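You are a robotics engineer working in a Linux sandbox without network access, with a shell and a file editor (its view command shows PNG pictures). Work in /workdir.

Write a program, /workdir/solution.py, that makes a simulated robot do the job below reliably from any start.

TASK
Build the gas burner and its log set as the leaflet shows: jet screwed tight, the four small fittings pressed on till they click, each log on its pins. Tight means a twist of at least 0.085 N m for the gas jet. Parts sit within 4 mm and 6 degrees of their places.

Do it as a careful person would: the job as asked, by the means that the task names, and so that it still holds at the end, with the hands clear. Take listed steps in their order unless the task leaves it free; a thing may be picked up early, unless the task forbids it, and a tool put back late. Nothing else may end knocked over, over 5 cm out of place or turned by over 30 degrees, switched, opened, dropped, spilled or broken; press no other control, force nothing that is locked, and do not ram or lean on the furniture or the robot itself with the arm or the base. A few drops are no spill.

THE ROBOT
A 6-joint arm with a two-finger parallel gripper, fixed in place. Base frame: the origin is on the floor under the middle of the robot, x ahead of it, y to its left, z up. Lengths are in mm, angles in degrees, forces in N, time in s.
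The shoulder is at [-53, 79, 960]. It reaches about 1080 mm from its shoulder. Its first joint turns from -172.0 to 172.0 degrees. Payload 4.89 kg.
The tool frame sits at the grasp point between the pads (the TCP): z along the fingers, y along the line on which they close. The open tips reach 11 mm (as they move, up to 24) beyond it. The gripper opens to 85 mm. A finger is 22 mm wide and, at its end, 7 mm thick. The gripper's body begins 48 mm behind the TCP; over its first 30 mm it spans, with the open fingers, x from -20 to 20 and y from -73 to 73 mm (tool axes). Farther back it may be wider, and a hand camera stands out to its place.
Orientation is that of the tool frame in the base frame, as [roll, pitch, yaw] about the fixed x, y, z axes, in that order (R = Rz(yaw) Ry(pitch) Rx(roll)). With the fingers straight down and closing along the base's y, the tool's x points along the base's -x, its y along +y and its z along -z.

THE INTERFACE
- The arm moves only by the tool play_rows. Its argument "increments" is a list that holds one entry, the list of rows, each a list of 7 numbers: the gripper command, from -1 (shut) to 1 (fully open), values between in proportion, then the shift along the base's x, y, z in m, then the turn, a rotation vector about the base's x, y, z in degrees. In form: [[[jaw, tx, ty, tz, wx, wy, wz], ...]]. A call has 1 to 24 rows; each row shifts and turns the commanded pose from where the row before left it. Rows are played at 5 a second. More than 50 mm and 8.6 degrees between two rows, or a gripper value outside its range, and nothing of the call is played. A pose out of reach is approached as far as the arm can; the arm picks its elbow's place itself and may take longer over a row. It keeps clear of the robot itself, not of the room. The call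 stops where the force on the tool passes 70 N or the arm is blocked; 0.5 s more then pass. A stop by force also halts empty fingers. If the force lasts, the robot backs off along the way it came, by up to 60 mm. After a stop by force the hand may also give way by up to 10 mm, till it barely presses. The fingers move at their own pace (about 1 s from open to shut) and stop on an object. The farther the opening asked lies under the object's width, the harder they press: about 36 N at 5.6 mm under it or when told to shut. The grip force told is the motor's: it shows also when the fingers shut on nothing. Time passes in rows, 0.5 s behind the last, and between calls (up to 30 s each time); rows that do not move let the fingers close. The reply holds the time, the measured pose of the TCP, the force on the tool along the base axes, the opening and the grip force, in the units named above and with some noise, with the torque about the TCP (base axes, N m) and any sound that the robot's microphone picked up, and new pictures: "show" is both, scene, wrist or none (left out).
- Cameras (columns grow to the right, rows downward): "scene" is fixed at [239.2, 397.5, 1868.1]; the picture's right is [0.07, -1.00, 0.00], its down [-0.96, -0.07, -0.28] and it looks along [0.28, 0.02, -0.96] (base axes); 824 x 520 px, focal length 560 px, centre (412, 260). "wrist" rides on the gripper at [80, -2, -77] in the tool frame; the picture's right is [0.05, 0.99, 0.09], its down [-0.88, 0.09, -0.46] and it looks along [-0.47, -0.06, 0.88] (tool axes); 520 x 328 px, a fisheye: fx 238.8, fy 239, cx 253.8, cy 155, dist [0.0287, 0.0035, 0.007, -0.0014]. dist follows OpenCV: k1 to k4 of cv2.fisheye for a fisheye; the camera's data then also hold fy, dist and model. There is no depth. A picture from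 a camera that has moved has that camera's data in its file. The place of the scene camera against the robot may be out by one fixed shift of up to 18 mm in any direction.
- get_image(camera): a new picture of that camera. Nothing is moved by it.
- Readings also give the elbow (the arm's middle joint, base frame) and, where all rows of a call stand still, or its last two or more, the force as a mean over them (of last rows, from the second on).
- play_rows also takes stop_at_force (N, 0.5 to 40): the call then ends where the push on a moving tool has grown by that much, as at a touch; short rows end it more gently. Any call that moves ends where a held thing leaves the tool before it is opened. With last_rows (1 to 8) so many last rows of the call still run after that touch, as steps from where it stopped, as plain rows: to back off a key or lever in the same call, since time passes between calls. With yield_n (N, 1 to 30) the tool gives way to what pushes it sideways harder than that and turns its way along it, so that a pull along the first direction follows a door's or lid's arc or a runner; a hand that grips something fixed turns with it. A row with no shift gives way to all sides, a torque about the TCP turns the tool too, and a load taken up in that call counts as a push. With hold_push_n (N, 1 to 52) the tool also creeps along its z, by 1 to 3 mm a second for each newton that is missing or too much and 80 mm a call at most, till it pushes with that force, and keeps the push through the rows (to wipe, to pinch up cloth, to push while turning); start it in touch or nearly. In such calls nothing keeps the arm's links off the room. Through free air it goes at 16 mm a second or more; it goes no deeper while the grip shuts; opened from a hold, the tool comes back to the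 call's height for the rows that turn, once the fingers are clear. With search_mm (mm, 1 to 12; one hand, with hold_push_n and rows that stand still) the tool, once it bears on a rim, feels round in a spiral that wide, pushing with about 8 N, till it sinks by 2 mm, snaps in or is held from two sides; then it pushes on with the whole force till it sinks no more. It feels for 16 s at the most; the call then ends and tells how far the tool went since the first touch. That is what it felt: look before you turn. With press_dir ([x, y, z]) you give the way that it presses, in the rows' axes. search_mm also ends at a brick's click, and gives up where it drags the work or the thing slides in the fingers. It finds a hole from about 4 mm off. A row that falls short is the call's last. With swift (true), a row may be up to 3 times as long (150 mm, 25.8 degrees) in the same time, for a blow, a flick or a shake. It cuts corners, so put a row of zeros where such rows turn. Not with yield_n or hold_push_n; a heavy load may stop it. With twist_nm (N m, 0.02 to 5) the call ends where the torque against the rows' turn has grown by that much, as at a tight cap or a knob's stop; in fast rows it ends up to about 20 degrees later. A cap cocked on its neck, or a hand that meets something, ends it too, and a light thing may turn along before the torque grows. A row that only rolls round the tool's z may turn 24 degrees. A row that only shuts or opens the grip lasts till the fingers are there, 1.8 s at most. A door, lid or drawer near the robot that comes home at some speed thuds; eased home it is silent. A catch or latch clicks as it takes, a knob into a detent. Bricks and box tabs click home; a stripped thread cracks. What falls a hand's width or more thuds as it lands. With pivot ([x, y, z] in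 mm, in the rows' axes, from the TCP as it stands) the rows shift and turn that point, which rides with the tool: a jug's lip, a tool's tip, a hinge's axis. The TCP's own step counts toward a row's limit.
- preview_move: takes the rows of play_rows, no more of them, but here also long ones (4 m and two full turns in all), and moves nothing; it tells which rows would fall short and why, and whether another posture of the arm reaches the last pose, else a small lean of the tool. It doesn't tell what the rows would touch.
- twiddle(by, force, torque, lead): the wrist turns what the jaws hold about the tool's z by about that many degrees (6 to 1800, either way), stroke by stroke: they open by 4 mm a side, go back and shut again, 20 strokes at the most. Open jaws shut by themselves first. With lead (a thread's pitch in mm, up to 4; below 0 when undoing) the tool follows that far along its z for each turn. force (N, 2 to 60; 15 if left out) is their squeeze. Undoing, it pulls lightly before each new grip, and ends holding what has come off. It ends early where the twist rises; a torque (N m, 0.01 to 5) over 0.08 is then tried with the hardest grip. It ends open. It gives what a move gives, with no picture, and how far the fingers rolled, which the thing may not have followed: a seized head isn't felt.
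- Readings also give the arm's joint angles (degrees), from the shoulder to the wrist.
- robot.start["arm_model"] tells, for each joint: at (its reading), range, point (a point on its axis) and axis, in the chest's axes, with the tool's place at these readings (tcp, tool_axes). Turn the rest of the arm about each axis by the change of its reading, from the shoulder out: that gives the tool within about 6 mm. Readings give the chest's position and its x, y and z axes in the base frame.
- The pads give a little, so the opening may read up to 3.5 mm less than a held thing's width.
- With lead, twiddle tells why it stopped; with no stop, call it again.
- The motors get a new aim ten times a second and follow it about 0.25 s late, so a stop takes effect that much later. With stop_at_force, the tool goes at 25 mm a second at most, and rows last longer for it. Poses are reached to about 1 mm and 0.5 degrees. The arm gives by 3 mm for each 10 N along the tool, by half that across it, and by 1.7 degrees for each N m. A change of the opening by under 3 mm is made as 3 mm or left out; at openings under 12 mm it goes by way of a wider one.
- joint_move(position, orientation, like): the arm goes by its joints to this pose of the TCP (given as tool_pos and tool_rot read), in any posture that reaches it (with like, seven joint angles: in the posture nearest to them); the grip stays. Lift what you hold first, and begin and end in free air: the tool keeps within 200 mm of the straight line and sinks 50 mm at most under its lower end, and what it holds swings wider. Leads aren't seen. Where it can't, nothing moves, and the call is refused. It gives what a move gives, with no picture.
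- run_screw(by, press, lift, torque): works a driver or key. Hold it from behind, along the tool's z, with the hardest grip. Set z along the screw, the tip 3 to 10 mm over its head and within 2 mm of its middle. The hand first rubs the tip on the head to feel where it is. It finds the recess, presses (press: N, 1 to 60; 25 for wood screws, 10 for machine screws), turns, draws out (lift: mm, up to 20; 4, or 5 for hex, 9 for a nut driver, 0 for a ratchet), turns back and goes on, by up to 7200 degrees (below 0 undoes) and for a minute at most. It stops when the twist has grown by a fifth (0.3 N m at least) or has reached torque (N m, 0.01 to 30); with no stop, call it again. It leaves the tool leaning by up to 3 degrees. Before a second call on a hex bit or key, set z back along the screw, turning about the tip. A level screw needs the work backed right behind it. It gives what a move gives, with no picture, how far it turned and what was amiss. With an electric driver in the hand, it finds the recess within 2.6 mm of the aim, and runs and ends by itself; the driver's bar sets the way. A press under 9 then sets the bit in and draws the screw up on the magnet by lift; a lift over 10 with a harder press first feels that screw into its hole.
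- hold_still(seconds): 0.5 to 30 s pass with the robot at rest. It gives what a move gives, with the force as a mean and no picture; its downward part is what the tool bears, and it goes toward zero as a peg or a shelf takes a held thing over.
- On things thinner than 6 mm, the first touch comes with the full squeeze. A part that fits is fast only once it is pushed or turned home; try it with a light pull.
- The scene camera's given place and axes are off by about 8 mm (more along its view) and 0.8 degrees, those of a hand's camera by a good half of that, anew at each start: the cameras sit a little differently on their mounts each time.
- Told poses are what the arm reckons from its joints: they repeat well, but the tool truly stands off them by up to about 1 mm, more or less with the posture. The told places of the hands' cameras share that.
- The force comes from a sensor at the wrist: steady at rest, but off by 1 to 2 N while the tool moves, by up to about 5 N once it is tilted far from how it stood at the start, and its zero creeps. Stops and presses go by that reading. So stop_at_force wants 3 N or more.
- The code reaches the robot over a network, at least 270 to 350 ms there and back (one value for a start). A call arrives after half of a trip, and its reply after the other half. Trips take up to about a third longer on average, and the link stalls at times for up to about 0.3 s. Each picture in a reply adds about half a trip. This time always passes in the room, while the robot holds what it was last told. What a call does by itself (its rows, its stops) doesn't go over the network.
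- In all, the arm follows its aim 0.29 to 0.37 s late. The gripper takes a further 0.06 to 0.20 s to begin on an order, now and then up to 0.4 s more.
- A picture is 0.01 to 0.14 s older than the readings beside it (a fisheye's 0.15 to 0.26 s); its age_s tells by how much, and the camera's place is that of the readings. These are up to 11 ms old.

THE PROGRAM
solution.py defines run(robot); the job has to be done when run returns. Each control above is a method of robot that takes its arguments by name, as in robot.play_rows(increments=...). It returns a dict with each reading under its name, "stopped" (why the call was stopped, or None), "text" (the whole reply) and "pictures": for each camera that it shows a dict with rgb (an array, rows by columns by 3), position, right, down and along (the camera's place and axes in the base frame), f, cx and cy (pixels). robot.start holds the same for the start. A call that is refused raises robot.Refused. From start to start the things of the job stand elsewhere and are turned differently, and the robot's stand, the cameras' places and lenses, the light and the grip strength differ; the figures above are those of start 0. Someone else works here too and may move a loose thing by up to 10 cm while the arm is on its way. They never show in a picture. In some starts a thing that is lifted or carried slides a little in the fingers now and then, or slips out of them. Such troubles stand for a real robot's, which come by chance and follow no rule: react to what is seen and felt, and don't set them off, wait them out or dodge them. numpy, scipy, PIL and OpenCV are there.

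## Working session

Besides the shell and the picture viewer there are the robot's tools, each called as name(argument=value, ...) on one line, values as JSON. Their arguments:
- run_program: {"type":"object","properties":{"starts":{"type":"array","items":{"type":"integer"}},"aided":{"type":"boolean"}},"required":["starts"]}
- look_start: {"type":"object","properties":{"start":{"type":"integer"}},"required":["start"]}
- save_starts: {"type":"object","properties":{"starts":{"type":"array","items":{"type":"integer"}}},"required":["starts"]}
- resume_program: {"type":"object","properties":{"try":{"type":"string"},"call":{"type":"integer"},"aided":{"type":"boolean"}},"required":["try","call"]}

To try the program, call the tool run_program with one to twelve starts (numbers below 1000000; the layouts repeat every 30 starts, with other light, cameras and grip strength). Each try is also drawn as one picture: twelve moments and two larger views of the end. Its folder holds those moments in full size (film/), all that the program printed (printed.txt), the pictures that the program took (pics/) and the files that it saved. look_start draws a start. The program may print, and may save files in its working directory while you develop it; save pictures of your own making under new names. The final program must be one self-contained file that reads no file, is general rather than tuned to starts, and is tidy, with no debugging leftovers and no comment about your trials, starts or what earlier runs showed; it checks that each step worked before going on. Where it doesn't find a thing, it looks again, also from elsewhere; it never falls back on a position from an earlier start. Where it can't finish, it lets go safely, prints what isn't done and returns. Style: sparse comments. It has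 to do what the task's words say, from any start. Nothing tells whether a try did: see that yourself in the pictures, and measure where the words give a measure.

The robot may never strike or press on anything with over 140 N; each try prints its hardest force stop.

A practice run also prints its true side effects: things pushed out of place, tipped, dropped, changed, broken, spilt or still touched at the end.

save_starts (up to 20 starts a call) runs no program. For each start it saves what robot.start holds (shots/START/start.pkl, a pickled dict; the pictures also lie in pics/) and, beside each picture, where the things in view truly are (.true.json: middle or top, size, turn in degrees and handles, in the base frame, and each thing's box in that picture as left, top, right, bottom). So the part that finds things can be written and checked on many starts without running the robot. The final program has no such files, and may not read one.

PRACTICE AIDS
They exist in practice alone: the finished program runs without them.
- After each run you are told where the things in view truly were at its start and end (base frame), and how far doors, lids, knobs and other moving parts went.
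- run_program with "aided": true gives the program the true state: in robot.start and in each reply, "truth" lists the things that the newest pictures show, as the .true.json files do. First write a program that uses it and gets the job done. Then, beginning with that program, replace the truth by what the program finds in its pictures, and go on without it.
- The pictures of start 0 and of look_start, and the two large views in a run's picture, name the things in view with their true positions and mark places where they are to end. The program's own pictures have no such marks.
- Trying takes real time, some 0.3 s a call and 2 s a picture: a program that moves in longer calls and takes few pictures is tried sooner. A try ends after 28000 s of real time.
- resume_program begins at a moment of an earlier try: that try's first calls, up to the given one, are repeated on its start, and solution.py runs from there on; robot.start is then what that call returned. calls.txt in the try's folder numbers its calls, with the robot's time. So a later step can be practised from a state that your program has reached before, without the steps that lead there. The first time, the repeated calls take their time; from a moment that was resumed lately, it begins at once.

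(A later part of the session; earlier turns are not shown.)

```bash
cd /workdir && cat dev/src/05_arm.py dev/src/06_grasps.py
```

```text
# ---------------------------------------------------------------- the arm

SHOULDER = np.array([60.0, 0.0, 960.0])
UPPER_ARM, FOREARM, SIDE_STEP, WRIST_LINK, TOOL_LENGTH = 425.0, 392.0, 134.0, 100.0, 242.0
STRETCH, FOLD = 814.0, 230.0


def posture(T):
    """Base turn, wrist radius, TCP height and the three wrist angles that give a tool pose."""
    wrist = T[:3, 3] - TOOL_LENGTH * T[:3, 2] - SHOULDER
    base = bearing(wrist) - np.degrees(np.arcsin(min(1, SIDE_STEP / norm(wrist[:2]))))
    out, left = heading(base), heading(base + 90)
    link = unit(np.cross(T[:3, 2], left))
    spin = np.degrees(np.arctan2(T[:3, 1] @ link, -T[:3, 0] @ link))
    return np.array([base, (wrist - WRIST_LINK * link) @ out, T[2, 3],
                     np.degrees(np.arctan2(link[2], link @ out)), angle_between(T[:3, 2], left), spin])


def linkage(q):
    """Tool axes and the three wrist joints' places, from the forearm on, of a posture."""
    base, radius, height, lift, swing, spin = q
    R = rz(base) @ ry(-lift) @ rx(90 - swing) @ ry(180) @ rz(spin)
    link = rz(base) @ ry(-lift)[:, 0]
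    first = SHOULDER + radius * heading(base)
    first[2] = height - TOOL_LENGTH * R[2, 2] - WRIST_LINK * link[2]
    second = first + SIDE_STEP * heading(base + 90)
    return R, np.array([first, second, second + WRIST_LINK * link])


def tool_pose(q):
    """The tool pose of a posture, drawn in as far as the arm's length asks."""
    rise = linkage(q)[1][0, 2] - SHOULDER[2]
    R, joints = linkage([q[0], min(q[1], np.sqrt(max(STRETCH ** 2 - rise ** 2, 0))), *q[2:]])
    return pose(joints[2] + TOOL_LENGTH * R[:, 2], R)


def reachable(T):
    q = posture(T)
    span = norm(linkage(q)[1][0] - SHOULDER)
    return FOLD < span <= STRETCH + 0.01 and q[1] > 150 and abs(q[0]) < 168 and abs(q[5]) < 171 \
        and abs(q[3]) < 75 and 20 < q[4] < 160


def between(A, B, step=45.0, angle=8.0):
    """Poses along the straight way from A to B."""
    d, w = B[:3, 3] - A[:3, 3], turn_vector(B[:3, :3] @ A[:3, :3].T)
    n = max(1, int(np.ceil(max(norm(d) / step, norm(w) / angle))))
    return [pose(A[:3, 3] + d * k / n, turn(w * k / n) @ A[:3, :3]) for k in range(1, n + 1)]


def sweep(a, b):
    """Poses along the even change from one posture to another."""
    change = abs(b - a) * (14, 1, 1, 6, 6, 5.5)
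    n = max(1, int(np.ceil(norm(change) / 38)))
    return [tool_pose(a + (b - a) * k / n) for k in range(1, n + 1)]


class Arm:
    def __init__(self, robot):
        self.robot, self.opening, self.mount = robot, 85.0, np.eye(4)
        self.heard, self.holding = '', 0
        self.read(robot.start)
        picture = robot.start['pictures'].get('wrist') or robot.get_image(camera='wrist')['pictures']['wrist']
        self.camera = inverse(self.T) @ View(picture).told

    def read(self, reply):
        self.T = pose(reply['tool_pos'], Rotation.from_euler('xyz', reply['tool_rot'], degrees=True).as_matrix())
        self.force, self.torque = np.array(reply['ft_force']), np.array(reply['ft_torque'])
        self.width = reply['width']
        self.heard += str(reply.get('heard', ''))
        if self.holding and (self.width < self.holding - 5 or 'left the tool' in str(reply['stopped'])):
            self.holding = 0
            raise Trouble('the part slipped out of the fingers')
        return reply['stopped']

    def play(self, steps, **options):
        """Plays steps of shift and turn; returns why the arm stopped early, if it did."""
        jaw = float(np.clip(self.opening / 42.5 - 1, -1, 1))
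        rows = [[jaw, *(float(v) / 1000 for v in s[:3]), *(float(v) for v in s[3:])] for s in steps]
        options.setdefault('show', 'none')
        for k in range(0, len(rows), 24):
            stop = self.read(self.robot.play_rows(increments=[rows[k:k + 24]], **options))
            if stop:
                return stop
        return None

    def follow(self, poses, **options):
        steps, last = [], self.T
        for target in poses:
            for T in between(last, target, 48.0, 8.4):
                steps.append([*(T[:3, 3] - last[:3, 3]), *turn_vector(T[:3, :3] @ last[:3, :3].T)])
                last = T
        return self.play(steps + [np.zeros(6)], **options)

    def line(self, T, step=20.0, **options):
        return self.follow(between(self.T, T, step, 5.0), **options)

    def trim(self, T):
        """Takes out what is left of the error, in the whole steps that the arm resolves."""
        for _ in range(3):
            d, w = T[:3, 3] - self.T[:3, 3], turn_vector(T[:3, :3] @ self.T[:3, :3].T)
            step = np.r_[np.round(d) * (abs(d) > 0.62), np.round(2 * w) / 2 * (abs(w) > 0.3)]
            if not step.any():
                return
            n = int(max(norm(d) / 10, norm(w) / 3)) + 1
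            self.play([step / n] * n + [np.zeros(6)])

    def slide(self, d, step, force=None):
        """A straight shift that ends early at a touch of the given force."""
        n = max(1, int(np.ceil(norm(d) / step - 1e-6)))
        options = {'stop_at_force': force} if force else {}
        return self.play([np.r_[np.asarray(d) / n, 0, 0, 0]] * n, **options)

    def jaws(self, opening):
        self.opening = opening
        return self.play([np.zeros(6)] * 3)

    def look(self):
        picture = self.robot.get_image(camera='wrist')['pictures']['wrist']
        return View(picture, self.T, self.width).again(self.mount)

    def aimed(self, target, distance, R):
        """The tool pose with axes R whose camera looks at the target."""
        return pose(target - R @ (self.camera[:3, 3] + distance * self.camera[:3, 2]), R)


def backed(T, distance):
    return shifted(T, -distance * T[:3, 2])


def raised(T, height):
    return tool_pose(posture(shifted(T, height * UP)))


def hand_axes(side, pitch=0.0):
    """Fingers down with the camera toward the given bearing, then swung toward that side."""
    return rz(side) @ rx(180) @ ry(pitch)


# ---------------------------------------------------------------- clearance

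def box_gap(boxes, points):
    """Least signed distance of the points from any of the boxes."""
    d = abs(points[:, None] - boxes.mean(1)) - (boxes[:, 1] - boxes[:, 0]) / 2
    return (norm(np.maximum(d, 0), axis=2) + np.minimum(d.max(2), 0)).min()


CORNERS = np.array(list(itertools.product((0, 1), repeat=3)))


def corners(boxes, T):
    return apply(T, boxes[:, CORNERS, (0, 1, 2)].reshape(-1, 3))


class Room:
    """The table, the wall behind it and what stands on it."""

    FAR = 30.0

    def __init__(self, table, things):
        self.table, self.things = table, things

    def bounds_gap(self, points, floor=True):
        gap = self.table.wall[1] - (points @ self.table.wall[0]).max()
        return min(gap, points[:, 2].min() - self.table.height) if floor else gap

    def gap(self, boxes, T, floor=True):
        points, back = corners(boxes, T), inverse(T)
        gap = min(self.FAR, self.bounds_gap(points, floor))
        for thing in self.things:
            if gap < 0:
                break
            if box_gap(boxes, apply(back, thing.middle())[None]) - thing.shape.radius > gap:
                continue
            skin = apply(back @ thing.T, thing.shape.skin())
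            skin = skin[((skin > boxes[:, 0].min(0) - gap) & (skin < boxes[:, 1].max(0) + gap)).all(1)]
            if len(skin):
                gap = min(gap, box_gap(boxes, skin))
            if gap < 4 and thing.shape.holds(apply(inverse(thing.T), points)).any():
                gap = min(gap, -1)
        return gap

    def arm_gap(self, T):
        first, second, third = linkage(posture(T))[1]
        inward = unit(SHOULDER - first)
        balls = np.array([first, second, third, (first + second) / 2, (second + third) / 2,
                          first + 90 * inward, first + 180 * inward])
        gap = min(self.FAR, self.bounds_gap(balls) - 65)
        for thing in self.things:
            if norm(balls - thing.middle(), axis=1).min() - thing.shape.radius - 65 < gap:
                skin = apply(thing.T, thing.shape.skin()[::3])
                gap = min(gap, norm(skin[:, None] - balls, axis=2).min() - 65)
        return gap

    def finger_gap(self, T, width):
        return self.gap(hand_boxes(round(width))[:4], T, floor=False)

    def body_gap(self, T, width):
        return min(self.gap(hand_boxes(round(width))[4:], T), self.arm_gap(T))

    def hand_gap(self, T, width):
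        return min(self.gap(hand_boxes(round(width)), T), self.arm_gap(T))


# ---------------------------------------------------------------- grasps

# Width between the pads, the point to hold, and how far below it the fingertips may reach.
Hold = namedtuple('Hold', 'width contact depth')
HOLDS = {
    'gas jet': Hold(18, (0, 0, 8), 6),
    'igniter button': Hold(23.6, (0, 0, 11), 8.5),
    'pilot hood': Hold(16.8, (0, 0, 9.5), 7),
    'spark electrode': Hold(16.8, (0, 0, 10.5), 7),
    'flame sensor': Hold(16.6, (0, 0, 9), 7),
    'burner bar': Hold(25.6, (40, 0, 15), 7),
    'grate bar': Hold(17.4, (0, 0, 51), 8),
    'oak log': Hold(46, (0, 0, 14.6), 11),
    'ash log': Hold(40, (0, 0, 15), 11),
    'birch log': Hold(28.6, (0, 0, 10.8), 8),
    'charred log': Hold(28.8, (0, 0, 10.8), 8),
}
Grasp = namedtuple('Grasp', 'cost T opening')
Plan = namedtuple('Plan', 'cost grasp seat')


def pad_pose(contact, R, along, depth, width, opening, floor):
    """The tool pose with axes R whose pads straddle a line through the contact, centred on it."""
    down = unit(R[:, 2] - (R[:, 2] @ along) * along)
    lean = R[:, 2] @ along
    slope = max(abs(lean), 1e-3) / (R[:, 2] @ down)
    corner = np.array([11 * np.sign(R[:, 0] @ down), 0, tip_reach(width)])
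    if abs(lean) < 1e-3:
        corner[0] = 0

    def placed(h):
        span = -h * slope + min(h / slope, 22 / (R[:, 2] @ down) - h * slope)
        return pose(contact + h * down - along * np.sign(lean) * (abs(lean) >= 1e-3) * span / 2 - R @ corner, R)

    lowest = min(corners(hand_boxes(round(w))[:4], placed(depth))[:, 2].min() for w in (width, opening))
    depth += min(0, lowest - floor) / -down[2]
    return placed(depth), depth


def grasps(thing, floor, rolls=(0,)):
    """Ways to take a part as it lies, the handiest first."""
    hold, T = HOLDS[thing.name], thing.T
    small = thing.name in LIES
    upright = small and abs(T[2, 2]) > 0.8
    pitches = (0, 15, -15, 25, -25, 35, -35, 40, -40, 45, -45, 50, -50, 55, -55, 60, -60)
    if upright:
        lines = [heading(bearing(T[:3, 0]) + a) for a in range(30, 390, 60 if thing.name == 'gas jet' else 20)]
    else:
        lines = [sign * T[:3, 2 if small else 0] for sign in (1, -1)]
    shifts = (0,) if small else (0, -12, 12, -25, 25, -40, 40)
    out = []
    for along, pitch, shift, roll, margin in itertools.product(lines, pitches, shifts, rolls, (7, 4)):
        across = unit(np.cross(along, UP))
        R = np.array([along, across, np.cross(along, across)]).T @ rx(roll) @ ry(pitch)
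        contact, opening = apply(T, hold.contact) + shift * along, hold.width + 2 * margin
        for _ in range(3):
            grasp, depth = pad_pose(contact, R, along, hold.depth + abs(pitch) / 15, hold.width, opening, floor + 1.8)
            if not small or upright or R[:, 2] @ T[:3, 2] > -0.3:
                break
            # The fingertips must not reach far past the foot of a part that is to be stood up.
            contact = contact - T[:3, 2] * (2.5 + corners(hand_boxes(round(hold.width))[:2], inverse(T) @ grasp)[:, 2].min())
        if depth > 3:
            cost = abs(pitch) / 15 + abs(shift) / 8 + abs(roll) / 4 + (7 - margin) / 2
            out.append(Grasp(cost + max(0, 6 - depth), grasp, opening))
    return sorted(out, key=lambda g: g.cost)


def tightness(room, poses, opening):
    """A cost for how close the hand comes to things at these poses; infinite where it cannot go."""
    cost = 0
    for T in poses:
        body = room.body_gap(T, opening) if reachable(T) else 0
        finger = room.finger_gap(T, opening) if body > 5 else 0
        if finger < 1:
            return np.inf
        cost = max(cost, max(0, 16 - body) / 3 + max(0, 4 - finger) * 1.5)
    return cost


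def awkwardness(T):
    """A cost for setting a part down with the hand at this pose."""
    if not reachable(T):
        return np.inf
    q = posture(T)
    return abs(q[3]) / 20 + abs(q[4] - 90) / 20 + max(0, abs(q[5]) - 130) / 10 + 8 * max(0, -T[2, 0])


def setting(room, name, held, seats, limit):
    """The cost and number of the handiest seat for a part that is held so."""
    best = limit, None
    for cost, k in sorted((awkwardness(seat @ held), k) for k, seat in enumerate(seats)):
        if cost >= best[0]:
            break
        there, T = Room(room.table, room.things + [Thing(name, seats[k])]), seats[k] @ held
        cost += tightness(there, [T, shifted(T, 25 * UP)], HOLDS[name].width + 9)
        best = min(best, (cost, k), key=lambda b: b[0])
    return best


def plan(room, thing, seats, options, limit=30, settings=None):
    """The best of the grasps that serve both to take the part and to put it on one of the seats."""
    rest = Room(room.table, [t for t in room.things if t is not thing])
    best, settings, most = None, {} if settings is None else settings, limit
    for k, grasp in enumerate(options):
        if grasp.cost + settings.get(k, [0])[0] >= limit or not reachable(grasp.T):
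            continue
        held = inverse(thing.T) @ grasp.T
        if any(seat[2, :3] @ held[:3, 2] < -0.4 for seat in seats):
            cost = grasp.cost + tightness(room, [backed(grasp.T, d) for d in (0, 20, 40)], grasp.opening)
            if cost < limit and k not in settings:
                settings[k] = setting(rest, thing.name, held, seats, most - grasp.cost)
            if cost < limit and settings[k][1] is not None and cost + settings[k][0] < limit:
                limit = cost + settings[k][0]
                best = Plan(limit, grasp, seats[settings[k][1]])
    return best


def raking(room, thing):
    """The pose in which the shut fingers hook behind a part, and the pull that brings it nearer."""
    skin, tip, best = apply(thing.T, thing.shape.skin()), tip_reach(0), (np.inf, None)
    arms = [0] if thing.name in LIES else np.array([-0.6, 0.6, -0.3, 0.3]) * thing.shape.radius
    for arm, veer in itertools.product(arms, (0, 10, -10, 20, -20, 35, -35)):
        spot = apply(thing.T, HOLDS[thing.name].contact) + arm * thing.T[:3, 0]
        out = heading(bearing(spot - SHOULDER) + veer)
        lane = skin[abs((skin - spot) @ np.cross(out, UP)) < 12]
        free = len(list(itertools.takewhile(
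            lambda d: room.gap(thing.shape.boxes, shifted(thing.T, -d * out), False) > 3, range(20, 90, 10))))
        for lean, lap, camera in itertools.product(range(10, 60, 5), (16, 10, 6), (1, -1)):
            cost = lean / 10 + abs(veer) / 15 - lap / 3 - free - abs(arm) / 15
            if not free or cost >= best[0]:
                continue
            R = hand_axes(bearing(camera * out), camera * lean)
            back = camera * R[:, 0]
            touch = lane[(lane @ back).argmax()]
            touch = touch + 2.5 * back - ((touch - spot) @ R[:, 1]) * R[:, 1]
            lap = min(lap, (touch[2] - room.table.height - 2.5) / -R[2, 2])
            T, pull = pose(touch + 11 * back + (lap - tip) * R[:, 2], R), -10 * (free + 1) * out
            cost += tightness(room, [T, backed(T, 40), shifted(T, pull / 2), shifted(T, pull)], 0)
            best = min(best, (cost, (T, pull)), key=lambda b: b[0])
    return best[1]
```

```bash
cd /workdir && cat dev/src/07_bench.py dev/src/08_hands.py
```

```text
# ---------------------------------------------------------------- moving about and looking

SEARCH_ORDER = ['oak log', 'ash log', 'burner bar', 'grate bar', 'grate bar', 'birch log', 'birch log', 'charred log',
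                'igniter button', 'flame sensor', 'pilot hood', 'spark electrode', 'gas jet']
SURE = 0.35


class Bench:
    """What the robot knows of the table, and how it moves over it."""

    def __init__(self, robot):
        self.robot, self.arm = robot, Arm(robot)
        self.things, self.mounted = [], []
        self.pan = self.table = self.palette = None
        self.load = self.held = None

    def room(self, *without):
        return Room(self.table, [t for t in self.things if t is not self.load and t not in without])

    def scenery(self, *without):
        return [(t.shape, self.arm.T @ self.held if t is self.load else t.T) for t in self.things if t not in without]

    def gap(self, T):
        room = self.room()
        gap = room.hand_gap(T, self.arm.width)
        return min(gap, room.gap(self.load.shape.boxes, T @ self.held)) if self.load else gap

    def overhang(self, T):
        """How far the fingers and their load reach below the TCP."""
        points = corners(hand_boxes(round(self.arm.width))[:4], T)
        if self.load:
            points = np.vstack([points, apply(T @ self.held, self.load.shape.points)])
        return T[2, 3] - points[:, 2].min()

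    def route(self, goal):
        a, b = posture(self.arm.T), posture(goal)
        ends = [min(self.gap(T), 8) - 1.5 for T in (self.arm.T, goal)]
        if norm(goal[:3, 3] - self.arm.T[:3, 3]) < 70 and abs(a - b)[3:].max() < 25:
            path = between(self.arm.T, goal, 15, 4)
            if all(self.gap(T) > min(ends) for T in path):
                return path
        for height, radius in sorted(itertools.product((90, 120, 155, 200, 250, 310), (999, 600, 480, 380)),
                                     key=lambda v: v[0] - v[1] / 3):
            over = [np.r_[q[:2], max(q[2], self.table.height + height + self.overhang(T)), q[3:]]
                    for q, T in ((a, self.arm.T), (b, goal))]
            inner = [np.r_[q[0], min(q[1], radius), q[2:]] for q in over]
            legs = [sweep(p, q) for p, q in zip([a, over[0], *inner, over[1]], [over[0], *inner, over[1], b])]
            needs = ends[0], ends[0], 18, ends[1], ends[1]
            if all(self.gap(T) > needs[k] for k in (2, 1, 3, 0, 4) for T in legs[k]):
                return sum(legs, [])
        raise Trouble('no free way for the arm')

    def go(self, goal):
        arm = self.arm
        for _ in range(2):
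            stop = arm.follow(self.route(goal))
            if stop:
                break
            if norm(arm.T[:3, 3] - goal[:3, 3]) < 6:
                return
            note('short', arm.T[:3, 3] - goal[:3, 3], posture(goal))  #DBG
        raise Trouble(f'the arm stopped on its way ({stop})')

    def view_of(self, target, distance, side=None, pitch=20):
        """Takes a picture of a point from the nearest free pose to the one asked."""
        side = bearing(self.arm.T[:3, 0]) if side is None else side
        changes = itertools.product(range(-165, 181, 15), range(-60, 21, 10), (0, 30, 60, 110))
        for veer, lean, more in sorted(changes, key=lambda c: abs(c[0]) / 3 + abs(c[1]) + c[2] / 2):
            T = self.arm.aimed(target, distance + more, hand_axes(side + veer, pitch + lean))
            if reachable(T) and T[2, 3] - self.overhang(T) > self.table.height + 45 and self.gap(T) > 22:
                self.go(T)
                return self.arm.look()
        raise Trouble('no free place to look from')

    def overview(self):
        """Pictures from along an arc high over the table."""
        scene = View(self.robot.start['pictures']['scene']).T
        centre = scene[:3, 3] + scene[:3, 2] * (SHOULDER[2] - 220 - scene[2, 3]) / scene[2, 2]
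        turns = bearing(centre - SHOULDER) + np.array([-60, -42, -24, -6, 12, 30, 48])
        views = []
        for b in turns if bearing(self.arm.T[:3, 3] - SHOULDER) < turns[3] else turns[::-1]:
            T = pose(SHOULDER + 620 * heading(b) + 80 * UP, hand_axes(b - 90))
            if self.table:
                self.go(T)
            else:
                self.arm.follow(sweep(posture(self.arm.T), posture(T)))
            views.append(self.arm.look())
        return views, centre

    def survey(self):
        views, centre = self.overview()
        T, self.arm.mount, agree = find_pan(views, centre)
        if agree < 0.5:
            raise Trouble('the burner pan is not to be seen')
        self.pan, self.palette = Thing('burner pan', T), Palette(T, views)
        self.table = Table(T, views, self.palette)
        self.things = [self.pan, find_leaflet(self.pan, views, self.palette, self.table)[0]]
        inward = bearing(SHOULDER - self.pan.middle())
        for x, y, distance, side, pitch in ((-70, -20, 215, -120, 25), (70, -20, 215, -60, -5), (0, 0, 280, -20, 25),
                                            (-60, -40, 235, 20, -15), (80, -30, 215, 70, 25), (0, -20, 235, 130, 5)):
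            views.append(self.view_of(apply(T, (x, y, DECK)), distance, inward + side, pitch))
        for reaches in (9, 7, 5, 4, 3, 2), (2, 1.5, 1.5):
            self.pan.T, self.arm.mount, agree = calibrate(self.pan.T, views, self.arm.mount, (), reaches)
        note('pan', self.pan.T[:3, 3], agree, 'mount', self.arm.mount[:3, 3], turn_vector(self.arm.mount[:3, :3]))  #DBG
        views = [v.again(self.arm.mount) for v in views]
        self.palette = Palette(self.pan.T, views)
        self.table = Table(self.pan.T, views, self.palette)
        self.things[1] = find_leaflet(self.pan, views, self.palette, self.table)[0]
        for name in SEARCH_ORDER + ['wooden rest']:
            thing, worth = find(name, views, self.palette, self.table.height, self.table.area, self.things)
            note(name, worth, thing and off(thing))  #DBG
            if worth > SURE or thing and name == 'wooden rest':
                self.things.append(thing)

    def spot(self, thing, views, area):
        """Looks for a loose part in the pictures; tells whether it is there."""
        keep(self, f'spot{self.things.index(thing)}')  #DBG
        known = [t for t in self.things if t is not thing and t.name != 'wooden rest']
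        ways = range(len(LIES.get(thing.name, [0])))
        found, worth = find(thing.name, views, self.palette, self.table.height, area, known, ways)
        note('spot', thing.name, worth, found and off(found))  #DBG
        if worth > SURE:
            thing.T = found.T
        draw(views[0], [(thing.shape, thing.T)], 'spot')  #DBG
        return worth > SURE

    def close_views(self, thing):
        """Pictures of a part from close by, a long one lying across the first."""
        side = bearing(self.arm.T[:3, 0])
        if thing.name not in LIES:
            side += wrap(bearing(thing.T[:3, 1]) - side, 180)
        views = [self.view_of(thing.middle(), 160 + 0.4 * thing.shape.radius, side)]
        if thing.name == 'burner bar':
            side = bearing(self.arm.T[:3, 0])
            views += [self.view_of(apply(thing.T, (x, 0, 10)), 190, side + x, -5) for x in (-90, 90)]
        return views

    def locate(self, thing):
        """Finds a loose part from close by, wherever it has got to."""
        for _ in range(4):
            place, views = thing.middle(), self.close_views(thing)
            if not self.spot(thing, views, disc(place, 40)):
                side = bearing(self.arm.T[:3, 0])
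                views += [self.view_of(place, 300, side + veer) for veer in (0, 90)]
                if not self.spot(thing, views, disc(place, 200)) \
                        and not self.spot(thing, self.overview()[0], self.table.area):
                    break
            elif norm(thing.middle() - place) < 25:
                return
        raise Trouble(f'the {thing.name} is not to be seen')

    def assembly(self):
        """The pan and what is mounted on it, as one shape."""
        return Shape(*[Solid(s.tone, apply(inverse(self.pan.T) @ t.T, s.points), s.trust)
                       for t in [self.pan] + self.mounted for s in t.shape.solids])

    def register(self, views):
        """Fits the pan and what is on it to fresh pictures."""
        others = self.scenery(self.pan, *self.mounted)
        T, agree = fit_pose(self.assembly(), self.pan.T, views, (2, 2, 0.6, 0.02, 0.02, 0.6), others,
                            reaches=(4, 3, 2, 1.5))
        change = T @ inverse(self.pan.T)
        note('register', T[:3, 3] - self.pan.T[:3, 3], turn_vector(change[:3, :3]), agree)  #DBG
        for thing in [self.pan] + self.mounted:
            thing.T = change @ thing.T
        return agree


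# ---------------------------------------------------------------- handling

# A part's place in the pan's frame, and how far above it the part is clear of its pins.
Place = namedtuple('Place', 'name x y z yaw entry')
PLACES = [
    Place('gas jet', -122, SPINE, 22.2, None, 8),
    Place('burner bar', 0, SPINE, 34, 0, 12),
    *[Place(name, x, STUD_ROW, 20.2, None, 10) for name, x in STUDS.items()],
    *[Place('grate bar', x, SPINE, DECK, 90, 14) for x in (-80, 80)],
    Place('ash log', 0, SPINE - 45, 71, 0, 22.5),
    Place('oak log', 0, SPINE + 45, 71, 0, 22.5),
    Place('birch log', -79, SPINE, 105.2, 115, 15),
    Place('birch log', 79, SPINE, 105.2, 65, 15),
    Place('charred log', 0, SPINE, 105.2, 90, 15),
]
HANDY = 6, 9
SLIDES = ([(0, 0, z, 0, tip, 0) for z, tip in ((3.5, 0), (7, 0), (0, 4), (0, -4))],
          [(x, 0, z, 0, tip, 0) for x in range(-8, 9, 4) for z in (-4, 0, 5, 10) for tip in range(-12, 13, 6)])


class Hands(Bench):
    def grip(self, thing, grasp):
        """Takes hold of a part if it is still where it was seen."""
        arm, held, before = self.arm, inverse(grasp.T) @ thing.T, thing.middle()
        arm.jaws(grasp.opening)
        self.go(backed(grasp.T, 35))
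        view = arm.look()
        agree = settle(thing, [view], self.scenery(thing), 2, shifts=() if thing.name in LIES else (-3.5, 3.5))
        note('last look', agree, thing.middle() - before, off(thing))  #DBG
        draw(view, [(thing.shape, thing.T)], 'last')  #DBG
        if agree < 0.4 or norm(thing.middle() - before) > 5:
            return False
        T = shifted(grasp.T, thing.middle() - before)
        arm.trim(backed(T, 35))
        if not arm.slide(T[:3, 3] - arm.T[:3, 3], 5, 7):
            arm.trim(T)
            held = shifted(held, (T[:3, 3] - arm.T[:3, 3]) @ T[:3, :3] * (1, 0, 1))
            arm.jaws(0)
            note('gripped', arm.width, arm.force, arm.T[:3, 3] - T[:3, 3])  #DBG
            if -5 < arm.width - HOLDS[thing.name].width < 3:
                self.load, self.held, arm.holding = thing, held, arm.width
                arm.slide(25 * UP, 8)
                note('lifted', arm.width, arm.force, arm.torque)  #DBG
                return True
            arm.jaws(grasp.opening)
        arm.line(backed(T, 40))
        return False

    def release(self, margin=5):
        """Opens the fingers a little and draws the hand back."""
        arm, thing = self.arm, self.load
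        thing.T, arm.holding, self.load = arm.T @ self.held, 0, None
        arm.jaws(max(arm.width, HOLDS[thing.name].width) + 2 * margin)
        arm.line(backed(arm.T, 40), 10)

    def put(self, T):
        """Sets the held part down on the table."""
        arm = self.arm
        self.go(shifted(T, 30 * UP) @ inverse(self.held))
        self.measure(arm.look())
        arm.trim(shifted(T, 25 * UP) @ inverse(self.held))
        arm.slide(-19 * UP, 4, 4) or arm.slide(-8 * UP, 1.5, 3)
        note('put', (arm.T @ self.held)[2, 3] - T[2, 3], arm.force)  #DBG
        self.release()

    def recover(self):
        """Frees the hand after a step that went wrong."""
        arm, thing = self.arm, self.load
        arm.play([np.zeros(6)] * 5)
        if thing and arm.width > 2:
            arm.slide(30 * UP, 4, 25)
            self.put(thing.T)
        elif thing:
            fall = apply(arm.T @ self.held, thing.shape.middle) - thing.middle()
            thing.T, self.load = shifted(thing.T, fall * (1, 1, 0)), None
        arm.line(raised(arm.T, 50))

    def free_spots(self, thing, shun):
        """Places on the table with room round them, the best first."""
        chart = Chart(self.table.area, 10, 20)
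        free = np.uint8(chart.within)
        inset = cv2.distanceTransform(free, cv2.DIST_L2, 5) * chart.step
        for other in self.room(thing).things:
            outline = cv2.convexHull(np.int32((apply(other.T, other.shape.points)[:, :2] - chart.xy[0, 0]) / chart.step))
            cv2.fillConvexPoly(free, outline, 0)
        free[~chart.within] = 1
        space = cv2.distanceTransform(free, cv2.DIST_L2, 5) * chart.step
        strain = np.maximum(abs(norm(chart.xy - SHOULDER[:2], axis=2) - 650) - 130, 0)
        score = 50 + np.minimum(space, 100) + 0.5 * np.minimum(inset, 120) - 0.5 * strain \
            - 0.03 * norm(chart.xy - thing.middle()[:2], axis=2)
        for point in shun:
            score -= np.maximum(220 - norm(chart.xy - point[:2], axis=2), 0)
        score[(inset < 50) | (space < 35)] = 0
        return [np.r_[chart.xy[at], self.table.height] for at, worth in chart.peaks(score, 25, 55) if worth > 0]

    def ways(self, thing, place):
        options = grasps(thing, self.table.height)
        if thing.name == 'gas jet':
            return [g for g in options if g.T[2, 2] < -0.999]
        if thing.name == 'burner bar':
            tab = apply(thing.T, (122, 0, 12))
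            return [g for g in options if 55 < apply(inverse(g.T), tab)[0] < 88]
        return options

    def stages(self, thing, shun):
        """Poses on the table from which the part can well be taken to its place."""
        place, lie = self.place_for(thing), resting(thing.name, thing.T[:3, :3] if thing.name in LIES else np.eye(3))
        options = self.ways(Thing(thing.name, shifted(lie, self.table.height * UP)), place)
        room, found, settings = self.room(thing), [], {}
        for spot, yaw in itertools.product(self.free_spots(thing, shun), range(0, 360, 30)):
            move = pose(spot, rz(yaw)) @ pose(-self.table.height * UP)
            there = Thing(thing.name, pose(spot, rz(yaw)) @ lie)
            if self.table.inset(there) > 20 and room.gap(thing.shape.boxes, there.T, False) > 12:
                onward = plan(Room(self.table, room.things + [there]), there, self.seats(place),
                              [g._replace(T=move @ g.T) for g in options], HANDY[thing.name in LIES], settings)
                found += [there.T] * bool(onward)
            if len(found) > 7:
                break
        return found

    def fetch(self, thing, shun=()):
        """Moves a part to where it is easier to take, or first what is in the way."""
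        stages, options = self.stages(thing, shun), grasps(thing, self.table.height, (0, 10, -10))
        others = [t for t in self.loose() if t is not thing and not shun]
        if found := plan(self.room(), thing, stages, options):
            note('fetch', thing.name, len(stages), found.cost, posture(found.grasp.T).round(), found.seat[:3, 3])  #DBG
            if self.grip(thing, found.grasp):
                self.put(found.seat)
        elif found := plan(self.room(*others), thing, stages, options):
            self.make_way(others, [found.grasp.T, backed(found.grasp.T, 40)], found.grasp.opening)
        elif stroke := raking(self.room(thing), thing):
            self.rake(thing, *stroke)
        elif stroke := raking(self.room(thing, *others), thing):
            self.make_way(others, [stroke[0], shifted(*stroke)], 0)
        else:
            raise Trouble(f'the {thing.name} cannot be reached')

    def make_way(self, things, poses, opening):
        thing = max(things, key=lambda t: tightness(Room(self.table, [t]), poses, opening))
        note('TROUBLE', 'in the way', thing.name)  #DBG
        self.locate(thing)
        self.fetch(thing, [poses[0][:3, 3], *linkage(posture(poses[0]))[1]])

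    def rake(self, thing, T, pull):
        """Draws a part that lies too far out nearer with the shut fingers."""
        arm = self.arm
        note('rake', thing.name, posture(T).round(), pull)  #DBG
        arm.jaws(0)
        self.go(backed(T, 40))
        arm.trim(backed(T, 40))
        arm.slide(T[:3, 3] - arm.T[:3, 3], 4, 4)
        arm.slide(pull, 4, 20)
        note('raked', arm.force, arm.T[:3, 3] - T[:3, 3])  #DBG
        arm.line(shifted(backed(arm.T, 15), 25 * UP), 10)
        thing.T = shifted(thing.T, pull * (1 if thing.name in LIES else 0.5))

    def loose(self):
        return [t for t in self.things if t.name in HOLDS and t not in self.mounted]

    def place_for(self, thing):
        return [p for p in PLACES if p.name == thing.name][sum(t.name == thing.name for t in self.mounted)]

    def measure(self, view):
        """Fits the held part, which may have slid or tipped between the pads, to a picture."""
        tool, thing = self.arm.T, self.load
        keep(self, 'measure')  #DBG
        for starts in SLIDES:
            T, agree = fit_pose(thing.shape, tool @ self.held, [view], (0.5, 0.6, 1, 0.7, 1, 1), self.scenery(thing),
                                tool[:3, :3], (5, 4, 3, 2, 1.5), apply(tool, (0, 0, 16)), starts)
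            if agree > 0.5:
                break
        held = inverse(tool) @ T
        note('measure', len(starts), apply(held, thing.shape.middle) - apply(self.held, thing.shape.middle), turn_vector(held[:3, :3] @ self.held[:3, :3].T), agree, off(Thing(thing.name, T)))  #DBG
        if agree > 0.3:
            self.held = held

    def seats(self, place):
        yaws = range(0, 360, 15) if place.yaw is None else [place.yaw + a for a in (0, 180)]
        loose = pose(4 * UP if place.name in STUDS else (0, 0, 0))
        return [self.pan.T @ loose @ pose(place[1:4], rz(a)) for a in yaws[:1 if place.name == 'burner bar' else None]]

    def nearest_seat(self, place):
        """The seat that asks the least turn of the held part."""
        R = (self.arm.T @ self.held)[:3, :3]
        if place.yaw is None:
            tilt = unit(np.cross(R[:, 2], UP)) * angle_between(R[:, 2], UP)
            return pose(apply(self.pan.T, place[1:4]), turn(tilt) @ R)
        return max(self.seats(place), key=lambda seat: seat[:3, 0] @ R[:, 0])

    def align(self, place, height):
        arm = self.arm
        for _ in range(3):
            view = arm.look()
            self.register([view])
            self.measure(view)
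            draw(view, [(self.load.shape, arm.T @ self.held), (self.assembly(), self.pan.T)], 'align')  #DBG
            goal = shifted(self.nearest_seat(place), height * UP) @ inverse(self.held)
            far = norm(goal[:3, 3] - arm.T[:3, 3])
            arm.trim(goal)
            note('aligned', far, arm.T[:3, 3] - goal[:3, 3], turn_vector(arm.T[:3, :3] @ goal[:3, :3].T))  #DBG
            if far < 1.5:
                break

    def height(self, place):
        """How far the held part is above its seat."""
        return (self.arm.T @ self.held)[2, 3] - self.pan.T[2, 3] - place.z
```

```bash
cd /workdir && cat dev/src/09_job.py dev/dbg.py dev/ed.py dev/offl.py dev/kv.py
```

```text
# ---------------------------------------------------------------- the job

# The fingers' opening, and the height on a fitting at which their tips bear when they press it on.
PRESS = {'pilot hood': (0, 36), 'spark electrode': (5, 28.6), 'flame sensor': (0, 44), 'igniter button': (0, 21.2)}


class Job(Hands):
    def take(self, place):
        """Gets a part into the hand in a way that suits its place; returns the seat to make for."""
        thing = min((t for t in self.things if t.name == place.name and t not in self.mounted),
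                    key=lambda t: norm(t.middle() - self.pan.middle()))
        for _ in range(6):
            self.locate(thing)
            found = plan(self.room(), thing, self.seats(place), self.ways(thing, place), HANDY[thing.name in LIES] + 2)
            if not found:
                self.fetch(thing)
                continue
            note('plan', thing.name, found.cost, posture(found.grasp.T).round(), posture(found.seat @ inverse(thing.T) @ found.grasp.T).round())  #DBG
            if self.grip(thing, found.grasp):
                return found.seat
        raise Trouble(f'the {thing.name} could not be taken')

    def ease(self, place):
        """Lowers the held part, giving way to the pins' chamfers; tells whether it went on."""
        arm, still = self.arm, [np.zeros(6)] * 2
        arm.play(still)
        force, torque = arm.force, arm.torque
        arm.slide(-(self.height(place) + 3) * UP, 1.5, 4)
        for _ in range(16):
            push, wrench = arm.force - force, (arm.torque - torque)[2]
            note('ease', self.height(place), push, arm.torque - torque)  #DBG
            if self.height(place) < (5 if place.name == 'gas jet' else 2):
                break
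            aside = np.round(unit(push[:2])) * (norm(push[:2]) > max(1.2, 0.35 * push[2]))
            veer = 0.5 * np.sign(wrench) * (place.yaw is not None and abs(wrench) > 0.1)
            step = np.r_[aside, -1.5 * (push[2] < 5), 0, 0, veer]
            if not step.any():
                break
            arm.play([step] + still)
        arm.slide(max(0, (arm.force - force)[2] / 2.5 - 0.5) * UP, 3)
        return self.height(place) < max(5.5, place.entry - 7)

    def lower(self, place):
        """Feels the held part onto its pins."""
        arm = self.arm
        for k in range(9):
            if k % 3 < 2:
                self.align(place, place.entry + 3)
            miss = 1.8 * heading(137 * k) * (k > 1)
            note('try', k, miss)  #DBG
            arm.trim(shifted(self.nearest_seat(place), miss + (place.entry + 3) * UP) @ inverse(self.held))
            if self.ease(place):
                return
            arm.slide((place.entry + 3 - self.height(place)) * UP, 3)
        raise Trouble(f'the {place.name} does not go onto its place')

    def screw(self):
        arm = self.arm
        arm.holding = 0
        for _ in range(6):
            if not arm.read(self.robot.twiddle(by=1500, force=15, torque=0.12, lead=1)):
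                continue
            arm.jaws(0)
            slack = arm.torque[2]
            for _ in range(20):
                arm.play([(0, 0, 0, 0, 0, -1.5), np.zeros(6), np.zeros(6)])
                note('twist', arm.torque[2] - slack)  #DBG
                if arm.torque[2] - slack > 0.17:
                    return
        raise Trouble('the gas jet does not come tight')

    def press(self, thing):
        """Presses a fitting down with the fingertips till it clicks."""
        arm, (opening, height) = self.arm, PRESS[thing.name]
        top = apply(thing.T, (0, 0, height))
        arm.jaws(opening)
        side, room = bearing(arm.T[:3, 0]), self.room(thing)
        poses = [pose(top + tip_reach(opening) * UP, hand_axes(side + a)) for a in range(-180, 180, 15)]
        T = min(poses, key=lambda T: tightness(room, [T], opening) + angle_between(T[:3, 0], heading(side)) / 90)
        self.go(shifted(T, 25 * UP))
        arm.trim(shifted(T, 15 * UP))
        arm.slide(-19 * UP, 2, 5)
        note('touched', arm.T[:3, 3] - T[:3, 3], arm.force)  #DBG
        for _ in range(10):
            if 'snap' in arm.heard or arm.force[2] > 52:
                break
            arm.play([(0, 0, -1.5, 0, 0, 0)] * 2 + [np.zeros(6)])
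            note('pressing', arm.T[:3, 3] - T[:3, 3], arm.force)  #DBG
        for _ in range(5):
            if arm.force[2] > 6:
                arm.play([(0, 0, (arm.force[2] - 3) / 3, 0, 0, 0), np.zeros(6)])
        arm.jaws(16)
        arm.slide(25 * UP, 6)
        if 'snap' not in arm.heard:
            raise Trouble(f'the {thing.name} does not click')

    def mount(self, place):
        arm = self.arm
        seat = self.take(place)
        thing, arm.heard = self.load, ''
        self.go(shifted(seat, (place.entry + 28) * UP) @ inverse(self.held))
        self.align(place, place.entry + 28)
        arm.trim(shifted(self.nearest_seat(place), (place.entry + 3) * UP) @ inverse(self.held))
        snapshot(self)  #DBG
        self.lower(place)
        if place.name == 'gas jet':
            self.screw()
        seat = self.nearest_seat(place)
        self.release()
        thing.T = pose(apply(self.pan.T, place[1:4]), seat[:3, :3])
        self.mounted.append(thing)
        if place.name in PRESS:
            self.press(thing)
        view = self.view_of(thing.middle(), 170 + 0.5 * thing.shape.radius)
        self.register([view])
        keep(self, f'check{self.things.index(thing)}')  #DBG
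        T, agree = fit_pose(thing.shape, thing.T, [view], (2, 2, 2, 1, 1, 1), self.scenery(thing))
        note('check', thing.name, apply(inverse(thing.T) @ T, thing.shape.middle) - thing.shape.middle, turn_vector(thing.T[:3, :3].T @ T[:3, :3]), agree, off(thing))  #DBG
        draw(view, [(thing.shape, T)], 'check')  #DBG
        snapshot(self)  #DBG



    def build(self, place):
        for attempt in range(4):
            try:
                return self.mount(place)
            except Trouble as trouble:
                print(f'{place.name}: {trouble}')
                note('TROUBLE', place.name, trouble)  #DBG
                self.recover()
        raise Trouble(f'the {place.name} could not be mounted')


# ---------------------------------------------------------------- development only
import pickle, base64, time, zlib
np.set_printoptions(precision=2, suppress=True, linewidth=200)
DBG = dict(truth={}, calls=0, t=0, n=0, log=[], t0=time.process_time())


def note(*a):
    print(f"[{DBG['calls']} {DBG['t']:.0f}s cpu{time.process_time() - DBG['t0']:.0f}]", *[f'{x:.2f}' if isinstance(x, (float, np.floating)) else x for x in a], file=open('notes.txt', 'a') if 'robot' in DBG else None, flush=True)


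def off(thing):
    ts = DBG['truth'].get(thing.name)
    if not ts:
        return str(thing.middle().round(1))
    t = min(ts, key=lambda t: norm(thing.middle() - t['centre']))
    return f"off {(thing.middle() - t['centre']).round(1)} yaw {t['yaw']} tilt {t['tilt']}"


class Spy:
    def __init__(self, robot):
        self._r, self.Refused, self.start = robot, robot.Refused, robot.start
        self._eat(robot.start)
        DBG['robot'] = 1

    def _eat(self, r):
        fresh = {}
        for t in r.get('truth', []):
            if 'centre' in t:
                fresh.setdefault(t['name'], []).append(t)
        for n, ts in fresh.items():
            old = [o for o in DBG['truth'].get(n, []) if n in ('birch log', 'grate bar') and all(norm(np.array(o['centre']) - t['centre']) > 20 for t in ts)]
            DBG['truth'][n] = ts + old[:1]
        DBG['t'] = r.get('time_s', DBG['t'])

    def __getattr__(self, name):
        def call(**k):
            r = getattr(self._r, name)(**k)
            DBG['calls'] += 1
            self._eat(r)
            if r.get('pictures', {}).get('wrist'): DBG['picture'] = r['pictures']['wrist']
            extra = {x: r[x] for x in r if not x.startswith('stopped in') and x not in ('stopped', 'text', 'time_s', 'tool_pos', 'tool_rot', 'ft_force', 'ft_torque', 'width', 'gripper_force', 'joint angles', 'elbow', 'pictures', 'truth', 'chest position', 'chest axes', 'mean force', "joints allow a turn about the tool's z of")}
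            if name != 'get_image' and (r.get('stopped') or extra or name != 'play_rows'):
                note('   >', name, (r.get('stopped') or '')[:150].replace('the force on the tool changed by as much as was asked; the commanded pose now lies on the row', 'TOUCH').split("'s line")[0], extra, r['ft_force'], r['width'])
            DBG['log'].append((DBG['calls'], name, k, {x: r[x] for x in r if x != 'pictures'}))
            return r
        return call


def draw(view, items, name, fx=2, crop=None):
    im = cv2.resize(view.rgb[:, :, ::-1], None, fx=fx, fy=fx, interpolation=cv2.INTER_CUBIC)
    for k, (shape, T) in enumerate(items):
        _, uv, _, _ = outline(view, shape, T, [i for j, i in enumerate(items) if j != k])
        for u in (uv + 0.5) * fx - 0.5:
            cv2.circle(im, (int(round(u[0] * 4)), int(round(u[1] * 4))), 2, ((0, 0, 255), (0, 255, 0), (255, 0, 255))[min(k, 2)], -1, cv2.LINE_AA, 2)
    cv2.imwrite(f"d{DBG['calls']:04d}_{name.replace(' ', '_')}.jpg", im, [cv2.IMWRITE_JPEG_QUALITY, 92])


def keep(job, tag):
    if 'picture' not in DBG: return
    pickle.dump(dict(state(job), picture=DBG['picture']), open(f"k{DBG['calls']:04d}_{tag}.pkl", 'wb'))


def snapshot(job, tag=''):
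    pickle.dump(state(job), open(f"s{DBG['calls']:04d}.pkl", 'wb'))
    pickle.dump(DBG['log'], open('log.pkl', 'wb'))
    note('snapshot', tag)


def state(job):
    ix = lambda t: None if t is None else job.things.index(t)
    return dict(things=[(t.name, t.T) for t in job.things], mounted=[ix(t) for t in job.mounted], load=ix(job.load), held=job.held,
             mount=job.arm.mount, opening=job.arm.opening, camera=job.arm.camera, table=job.table.__dict__, palette=job.palette.__dict__, calls=DBG['calls'],
             truth=DBG['truth'], tool=job.arm.T, width=job.arm.width, scene={k: v for k, v in job.robot.start['pictures']['scene'].items() if k != 'rgb'})


def ortho(T):
    if T is None: return None
    U, _, V = np.linalg.svd(T[:3, :3])
    return pose(T[:3, 3], U @ V)


def restore(job, s):
    job.things = [Thing(n, ortho(T)) for n, T in s['things']]
    job.pan, job.mounted = job.things[0], [job.things[i] for i in s['mounted']]
    job.load, job.held = None if s['load'] is None else job.things[s['load']], ortho(s['held'])
    job.arm.mount, job.arm.opening, job.arm.camera = s['mount'], s['opening'], s['camera']
    job.table, job.palette = Table.__new__(Table), Palette.__new__(Palette)
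    job.table.__dict__, job.palette.__dict__ = s['table'], s['palette']
    job.robot.start.setdefault('pictures', {})['scene'] = dict(s['scene'], rgb=np.zeros((8, 8, 3), np.uint8))
    DBG['calls'], DBG['truth'] = DBG['calls'] + s['calls'] + s.get('skew', 0), s['truth']
def sub(f,a,b):
    import glob
    f=glob.glob(f'/workdir/dev/src/{f}*')[0] if not f.startswith('dev') else f
    s=open(f).read(); assert s.count(a)==1,(f,a,s.count(a)); open(f,'w').write(s.replace(a,b))
def method(f,name,new):
    """replace a def (method or function) by new text"""
    import glob,re
    f=glob.glob(f'/workdir/dev/src/{f}*')[0]
    L=open(f).read().split('\n')
    ix=[i for i,l in enumerate(L) if re.match(r'\s*def %s\('%name,l)]; assert len(ix)==1,(name,ix)
    i=ix[0]; ind=len(L[i])-len(L[i].lstrip()); j=i+1
    while j<len(L) and (not L[j].strip() or len(L[j])-len(L[j].lstrip())>ind): j+=1
    while not L[j-1].strip(): j-=1
    open(f,'w').write('\n'.join(L[:i]+(new.strip('\n').split('\n') if new.strip() else [])+L[j+(0 if new.strip() else 1):]))
import sys; sys.path.insert(0,'dev')
from sol import *
import json,glob
class Fake:
    Refused=Exception
    def __init__(s,st):
        T=st['tool']; cam=T@st['camera']
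        s.start=dict(tool_pos=T[:3,3],tool_rot=Rotation.from_matrix(T[:3,:3]).as_euler('xyz',degrees=True),ft_force=[0,0,0],ft_torque=[0,0,0],width=st['width'],stopped=None,
          pictures=dict(wrist=dict(rgb=np.zeros((8,8,3),np.uint8),position=cam[:3,3],right=cam[:3,0],down=cam[:3,1],along=cam[:3,2],f=239,cx=0,cy=0)))
def job_from(path,cls=None):
    st=pickle.load(open(path,'rb')); j=(cls or globals().get('Job',Hands))(Fake(st)); restore(j,st); return j
def named(j,n,k=0): return [t for t in j.things if t.name==n][k]
from offl import *
import sol
def quiet(): sol.note=lambda *a:None
def kview(f):
    st=pickle.load(open(f,'rb')); DBG['calls']=0; j=job_from(f); v=View(st['picture'],j.arm.T,j.arm.width).again(j.arm.mount); return j,v,st
def crop(v,items,c,r=30,size=280,gain=1.5,others=()):
    fx=size/2/r; im=np.clip(v.rgb[:,:,::-1]*gain,0,255).astype(np.uint8)
    im=cv2.warpAffine(im,np.float32([[fx,0,size/2-fx*c[0]],[0,fx,size/2-fx*c[1]]]),(size,size),flags=cv2.INTER_CUBIC)
    for sh,T in items:
        for u in (outline(v,sh,T,others)[1]-c)*fx+size/2: cv2.circle(im,(int(round(u[0])),int(round(u[1]))),1,(0,0,255),-1)
    return im
def sheet(ims,cols):
    ims=list(ims)
    while len(ims)%cols: ims.append(ims[0]*0)
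    cv2.imwrite('dev/v.png',np.vstack([np.hstack(ims[k:k+cols]) for k in range(0,len(ims),cols)]))
```

```bash
cd /workdir && dev/sum.sh 031; for s in 4 8 9 11; do echo == $s; grep -n -i "igniter\|rake" runs/031_start$s/notes.txt | cut -c1-220 | head -20; done
```

```text
== runs/031_start1
 f gas:1.00 f burne:0.95 f pilot:0.97 spark:0.81 f flame:0.61 ignit:1.00 grate:0.55 grate:0.60 ash:0.66 oak:0.87 RAKE@466 (spot@476 0.52) f birch:0.98 birch:1.00 charr:0.84
== runs/031_start4
 gas:1.00 f burne:0.96 (last@123 0.00) (spot@125 0.0) pilot:0.89 f spark:0.62 f flame:0.60 RAKE@291 <295  {'heard': 'thud, thud'} [1.0, 0.8, -0.5] 0.00> (spot@298 0.0) (spot@302 0.14) (spot@317 0.27)
   [317 igniter button the igniter button is not to be seen] (spot@322 0.0) (spot@327 0.16) (spot@342 0.28)
   [342 igniter button the igniter button is not to be seen] (spot@347 0.0) (spot@352 0.17) (spot@367 0.28)
   [367 igniter button the igniter button is not to be seen] (spot@372 0.0) (spot@377 0.18) (spot@392 0.28)
   [392 igniter button the igniter button is not to be seen]
   [394 END Traceback (most recent call last):]
== runs/031_start5
 gas:0.93 burne:0.98 pilot:1.00 spark:0.62 f flame:0.60 ignit:1.00 grate:0.59 grate:0.62 ash:0.60 oak:0.79 birch:0.99 birch:0.99 charr:0.72
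== runs/031_start6
 gas:0.97x5 f burne:0.94x2 f pilot:0.97 spark:0.85 flame:0.51 (reg@324 0.63) ignit:0.97 grate:0.50 grate:0.47 ash:0.57 oak:0.76 birch:1.00 birch:1.00 charr:0.95
== runs/031_start7
 gas:1.00 burne:0.99 f <99 stopped in row 5: the held thing left the tool; the comman>
   [99 pilot hood the part slipped out of the fingers] (spot@103 0.25) pilot:1.00 spark:0.97 flame:0.78 ignit:1.00 grate:0.66 grate:0.76 <325 stopped in row 4: the held thing left the tool; the comman>
   [325 ash log the part slipped out of the fingers] ash:0.67 <363 stopped in row 4: the held thing left the tool; the comman>
   [363 oak log the part slipped out of the fingers] (meas@367 0.79) oak:0.93 birch:1.00 birch:1.00 charr:0.96
== runs/031_start8
 gas:1.00 f burne:0.94 f pilot:0.94 f spark:0.51 f flame:0.30 RAKE@306 ignit:1.00 grate:0.40 grate:0.43 ash:0.60 (reg@438 0.61) oak:0.70 birch:1.00 birch:0.99 charr:0.57
== runs/031_start9
 gas:0.89 burne:0.91
   [100 in the way grate bar] f pilot:1.00 spark:0.69 f flame:0.57 RAKE@270 RAKE@280 ignit:1.00 grate:0.76 grate:0.80 ash:0.78 oak:0.87 birch:1.00 birch:1.00 <508 stopped in row 4: the held thing left the tool; the comman>
   [508 charred log the part slipped out of the fingers] charr:0.99
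== runs/031_start11
 gas:1.00 f burne:0.90 f pilot:1.00 spark:1.00 f flame:0.69 RAKE@293 ignit:1.00 grate:0.64 grate:0.63 ash:0.57 oak:0.70 birch:1.00 birch:1.00 charr:0.63
== 4
10:[28 64s cpu17] igniter button 0.96 off [0.1 0.2 0.6] yaw -63.0 tilt 0
183:[291 739s cpu41] spot igniter button 1.15 off [-0.2  0.5  0.6] yaw -63.0 tilt 0
184:[291 739s cpu71] rake igniter button [ 29. 428. 763.  10.  88. 166.] [-58.07 -55.03  -0.  ]
186:[295 785s cpu71] raked [ 1.   0.8 -0.5] [-58.42 -55.77   0.04]
187:[298 789s cpu71] spot igniter button 0 None
188:[302 798s cpu72] spot igniter button 0.14 off [514.  118.7 686.6] yaw -164.0 tilt 86
189:[317 831s cpu74] spot igniter button 0.27 off [536.4 276.1 686.6] yaw -164.0 tilt 86
190:[317 831s cpu74] TROUBLE igniter button the igniter button is not to be seen
191:[322 846s cpu74] spot igniter button 0 None
192:[327 860s cpu75] spot igniter button 0.16 off [512.2 119.2 687.7] yaw -164.0 tilt 86
193:[342 894s cpu77] spot igniter button 0.28 off [537.1 276.6 686.6] yaw -164.0 tilt 86
194:[342 894s cpu77] TROUBLE igniter button the igniter button is not to be seen
195:[347 909s cpu78] spot igniter button 0 None
196:[352 924s cpu78] spot igniter button 0.17 off [512.3 119.8 687.7] yaw -164.0 tilt 86
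197:[367 957s cpu81] spot igniter button 0.28 off [535.7 275.8 686.6] yaw -164.0 tilt 86
198:[367 957s cpu81] TROUBLE igniter button the igniter button is not to be seen
199:[372 972s cpu81] spot igniter button 0 None
200:[377 986s cpu82] spot igniter button 0.18 off [512.1 119.3 687.7] yaw -164.0 tilt 86
201:[392 1020s cpu84] spot igniter button 0.28 off [535.9 276.4 686.6] yaw -164.0 tilt 86
202:[392 1020s cpu84] TROUBLE igniter button the igniter button is not to be seen
== 8
10:[27 62s cpu17] igniter button 0.97 off [-0.8  0.2  0.3] yaw -123.0 tilt 0
185:[306 734s cpu41] spot igniter button 1.40 off [-0.2  0.5  0.3] yaw -123.0 tilt 0
186:[306 734s cpu71] rake igniter button [ 56. 730. 770.   9.  85. 151.] [ -6.62 -79.73  -0.  ]
187:[311 779s cpu71] raked [-0.3  0.2  0.2] [ -5.58 -80.07  -0.21]
188:[314 783s cpu71] spot igniter button 1.24 off [-0.5 -0.8  0.3] yaw -128.0 tilt 0
189:[314 783s cpu71] plan igniter button 0.00 [ 54. 673. 765.   0.  90.   3.] [ 42. 440. 789.  -0.  90. -46.]
215:[353 854s cpu72] check igniter button [-0.2  -0.2   2.06] [ 0.01 -0.06  0.  ] 1.00 off [-0.5  0.3  1.2] yaw -91.0 tilt 0
== 9
10:[27 62s cpu17] igniter button 1.19 off [-1.2 -0.5  0.4] yaw -145.0 tilt 0
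169:[270 666s cpu41] spot igniter button 1.42 off [-0.9 -0.4  0.4] yaw -145.0 tilt 0
170:[270 666s cpu69] rake igniter button [-72. 543. 778.   9.  86. 158.] [-51.24  61.43  -0.  ]
171:[277 715s cpu69] raked [0.7 0.2 0.6] [-52.37  61.63   0.77]
172:[280 718s cpu69] spot igniter button 1.35 off [-0.7 -0.7  0.4] yaw -151.0 tilt 0
173:[280 718s cpu99] rake igniter button [-75. 464. 780.   9.  86. 157.] [-49.84  62.58  -0.  ]
174:[287 764s cpu99] raked [ 1.  -0.3  0.7] [-50.06  62.9    0.77]
175:[290 768s cpu99] spot igniter button 1.31 off [-0.7 -0.1  0.4] yaw -153.0 tilt 0
176:[290 768s cpu99] plan igniter button 0.00 [-78. 404. 775.   0.  90.  73.] [-74. 321. 800.   0.  90. -70.]
200:[327 836s cpu101] check igniter button [-0.    0.05  1.17] [-0.03  0.05  0.04] 1.00 off [-0.2 -0.4  0.6] yaw -7.0 tilt 0
== 11
10:[27 60s cpu15] igniter button 1.04 off [ 0.9 -1.4 -1.2] yaw 117.0 tilt 0
165:[293 683s cpu39] spot igniter button 1.40 off [ 0.9 -2.  -1.2] yaw 117.0 tilt 0
166:[293 683s cpu68] rake igniter button [ -11.  642.  762.   10.   92. -170.] [-74.81  28.33  -0.  ]
167:[297 726s cpu68] raked [ 0.8 -0.2 -1.3] [-73.44  27.44   0.86]
168:[300 730s cpu68] spot igniter button 1.39 off [ 0.2 -0.7 -1.2] yaw 126.0 tilt 0
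169:[300 730s cpu69] plan igniter button 0.00 [-10. 586. 757.   0.  90. 122.] [  3. 361. 781.  -0.  90.  35.]
194:[342 806s cpu70] check igniter button [0.16 0.08 2.07] [0.09 0.01 0.  ] 1.00 off [-0.1 -0.8 -0.4] yaw -135.0 tilt 0
```

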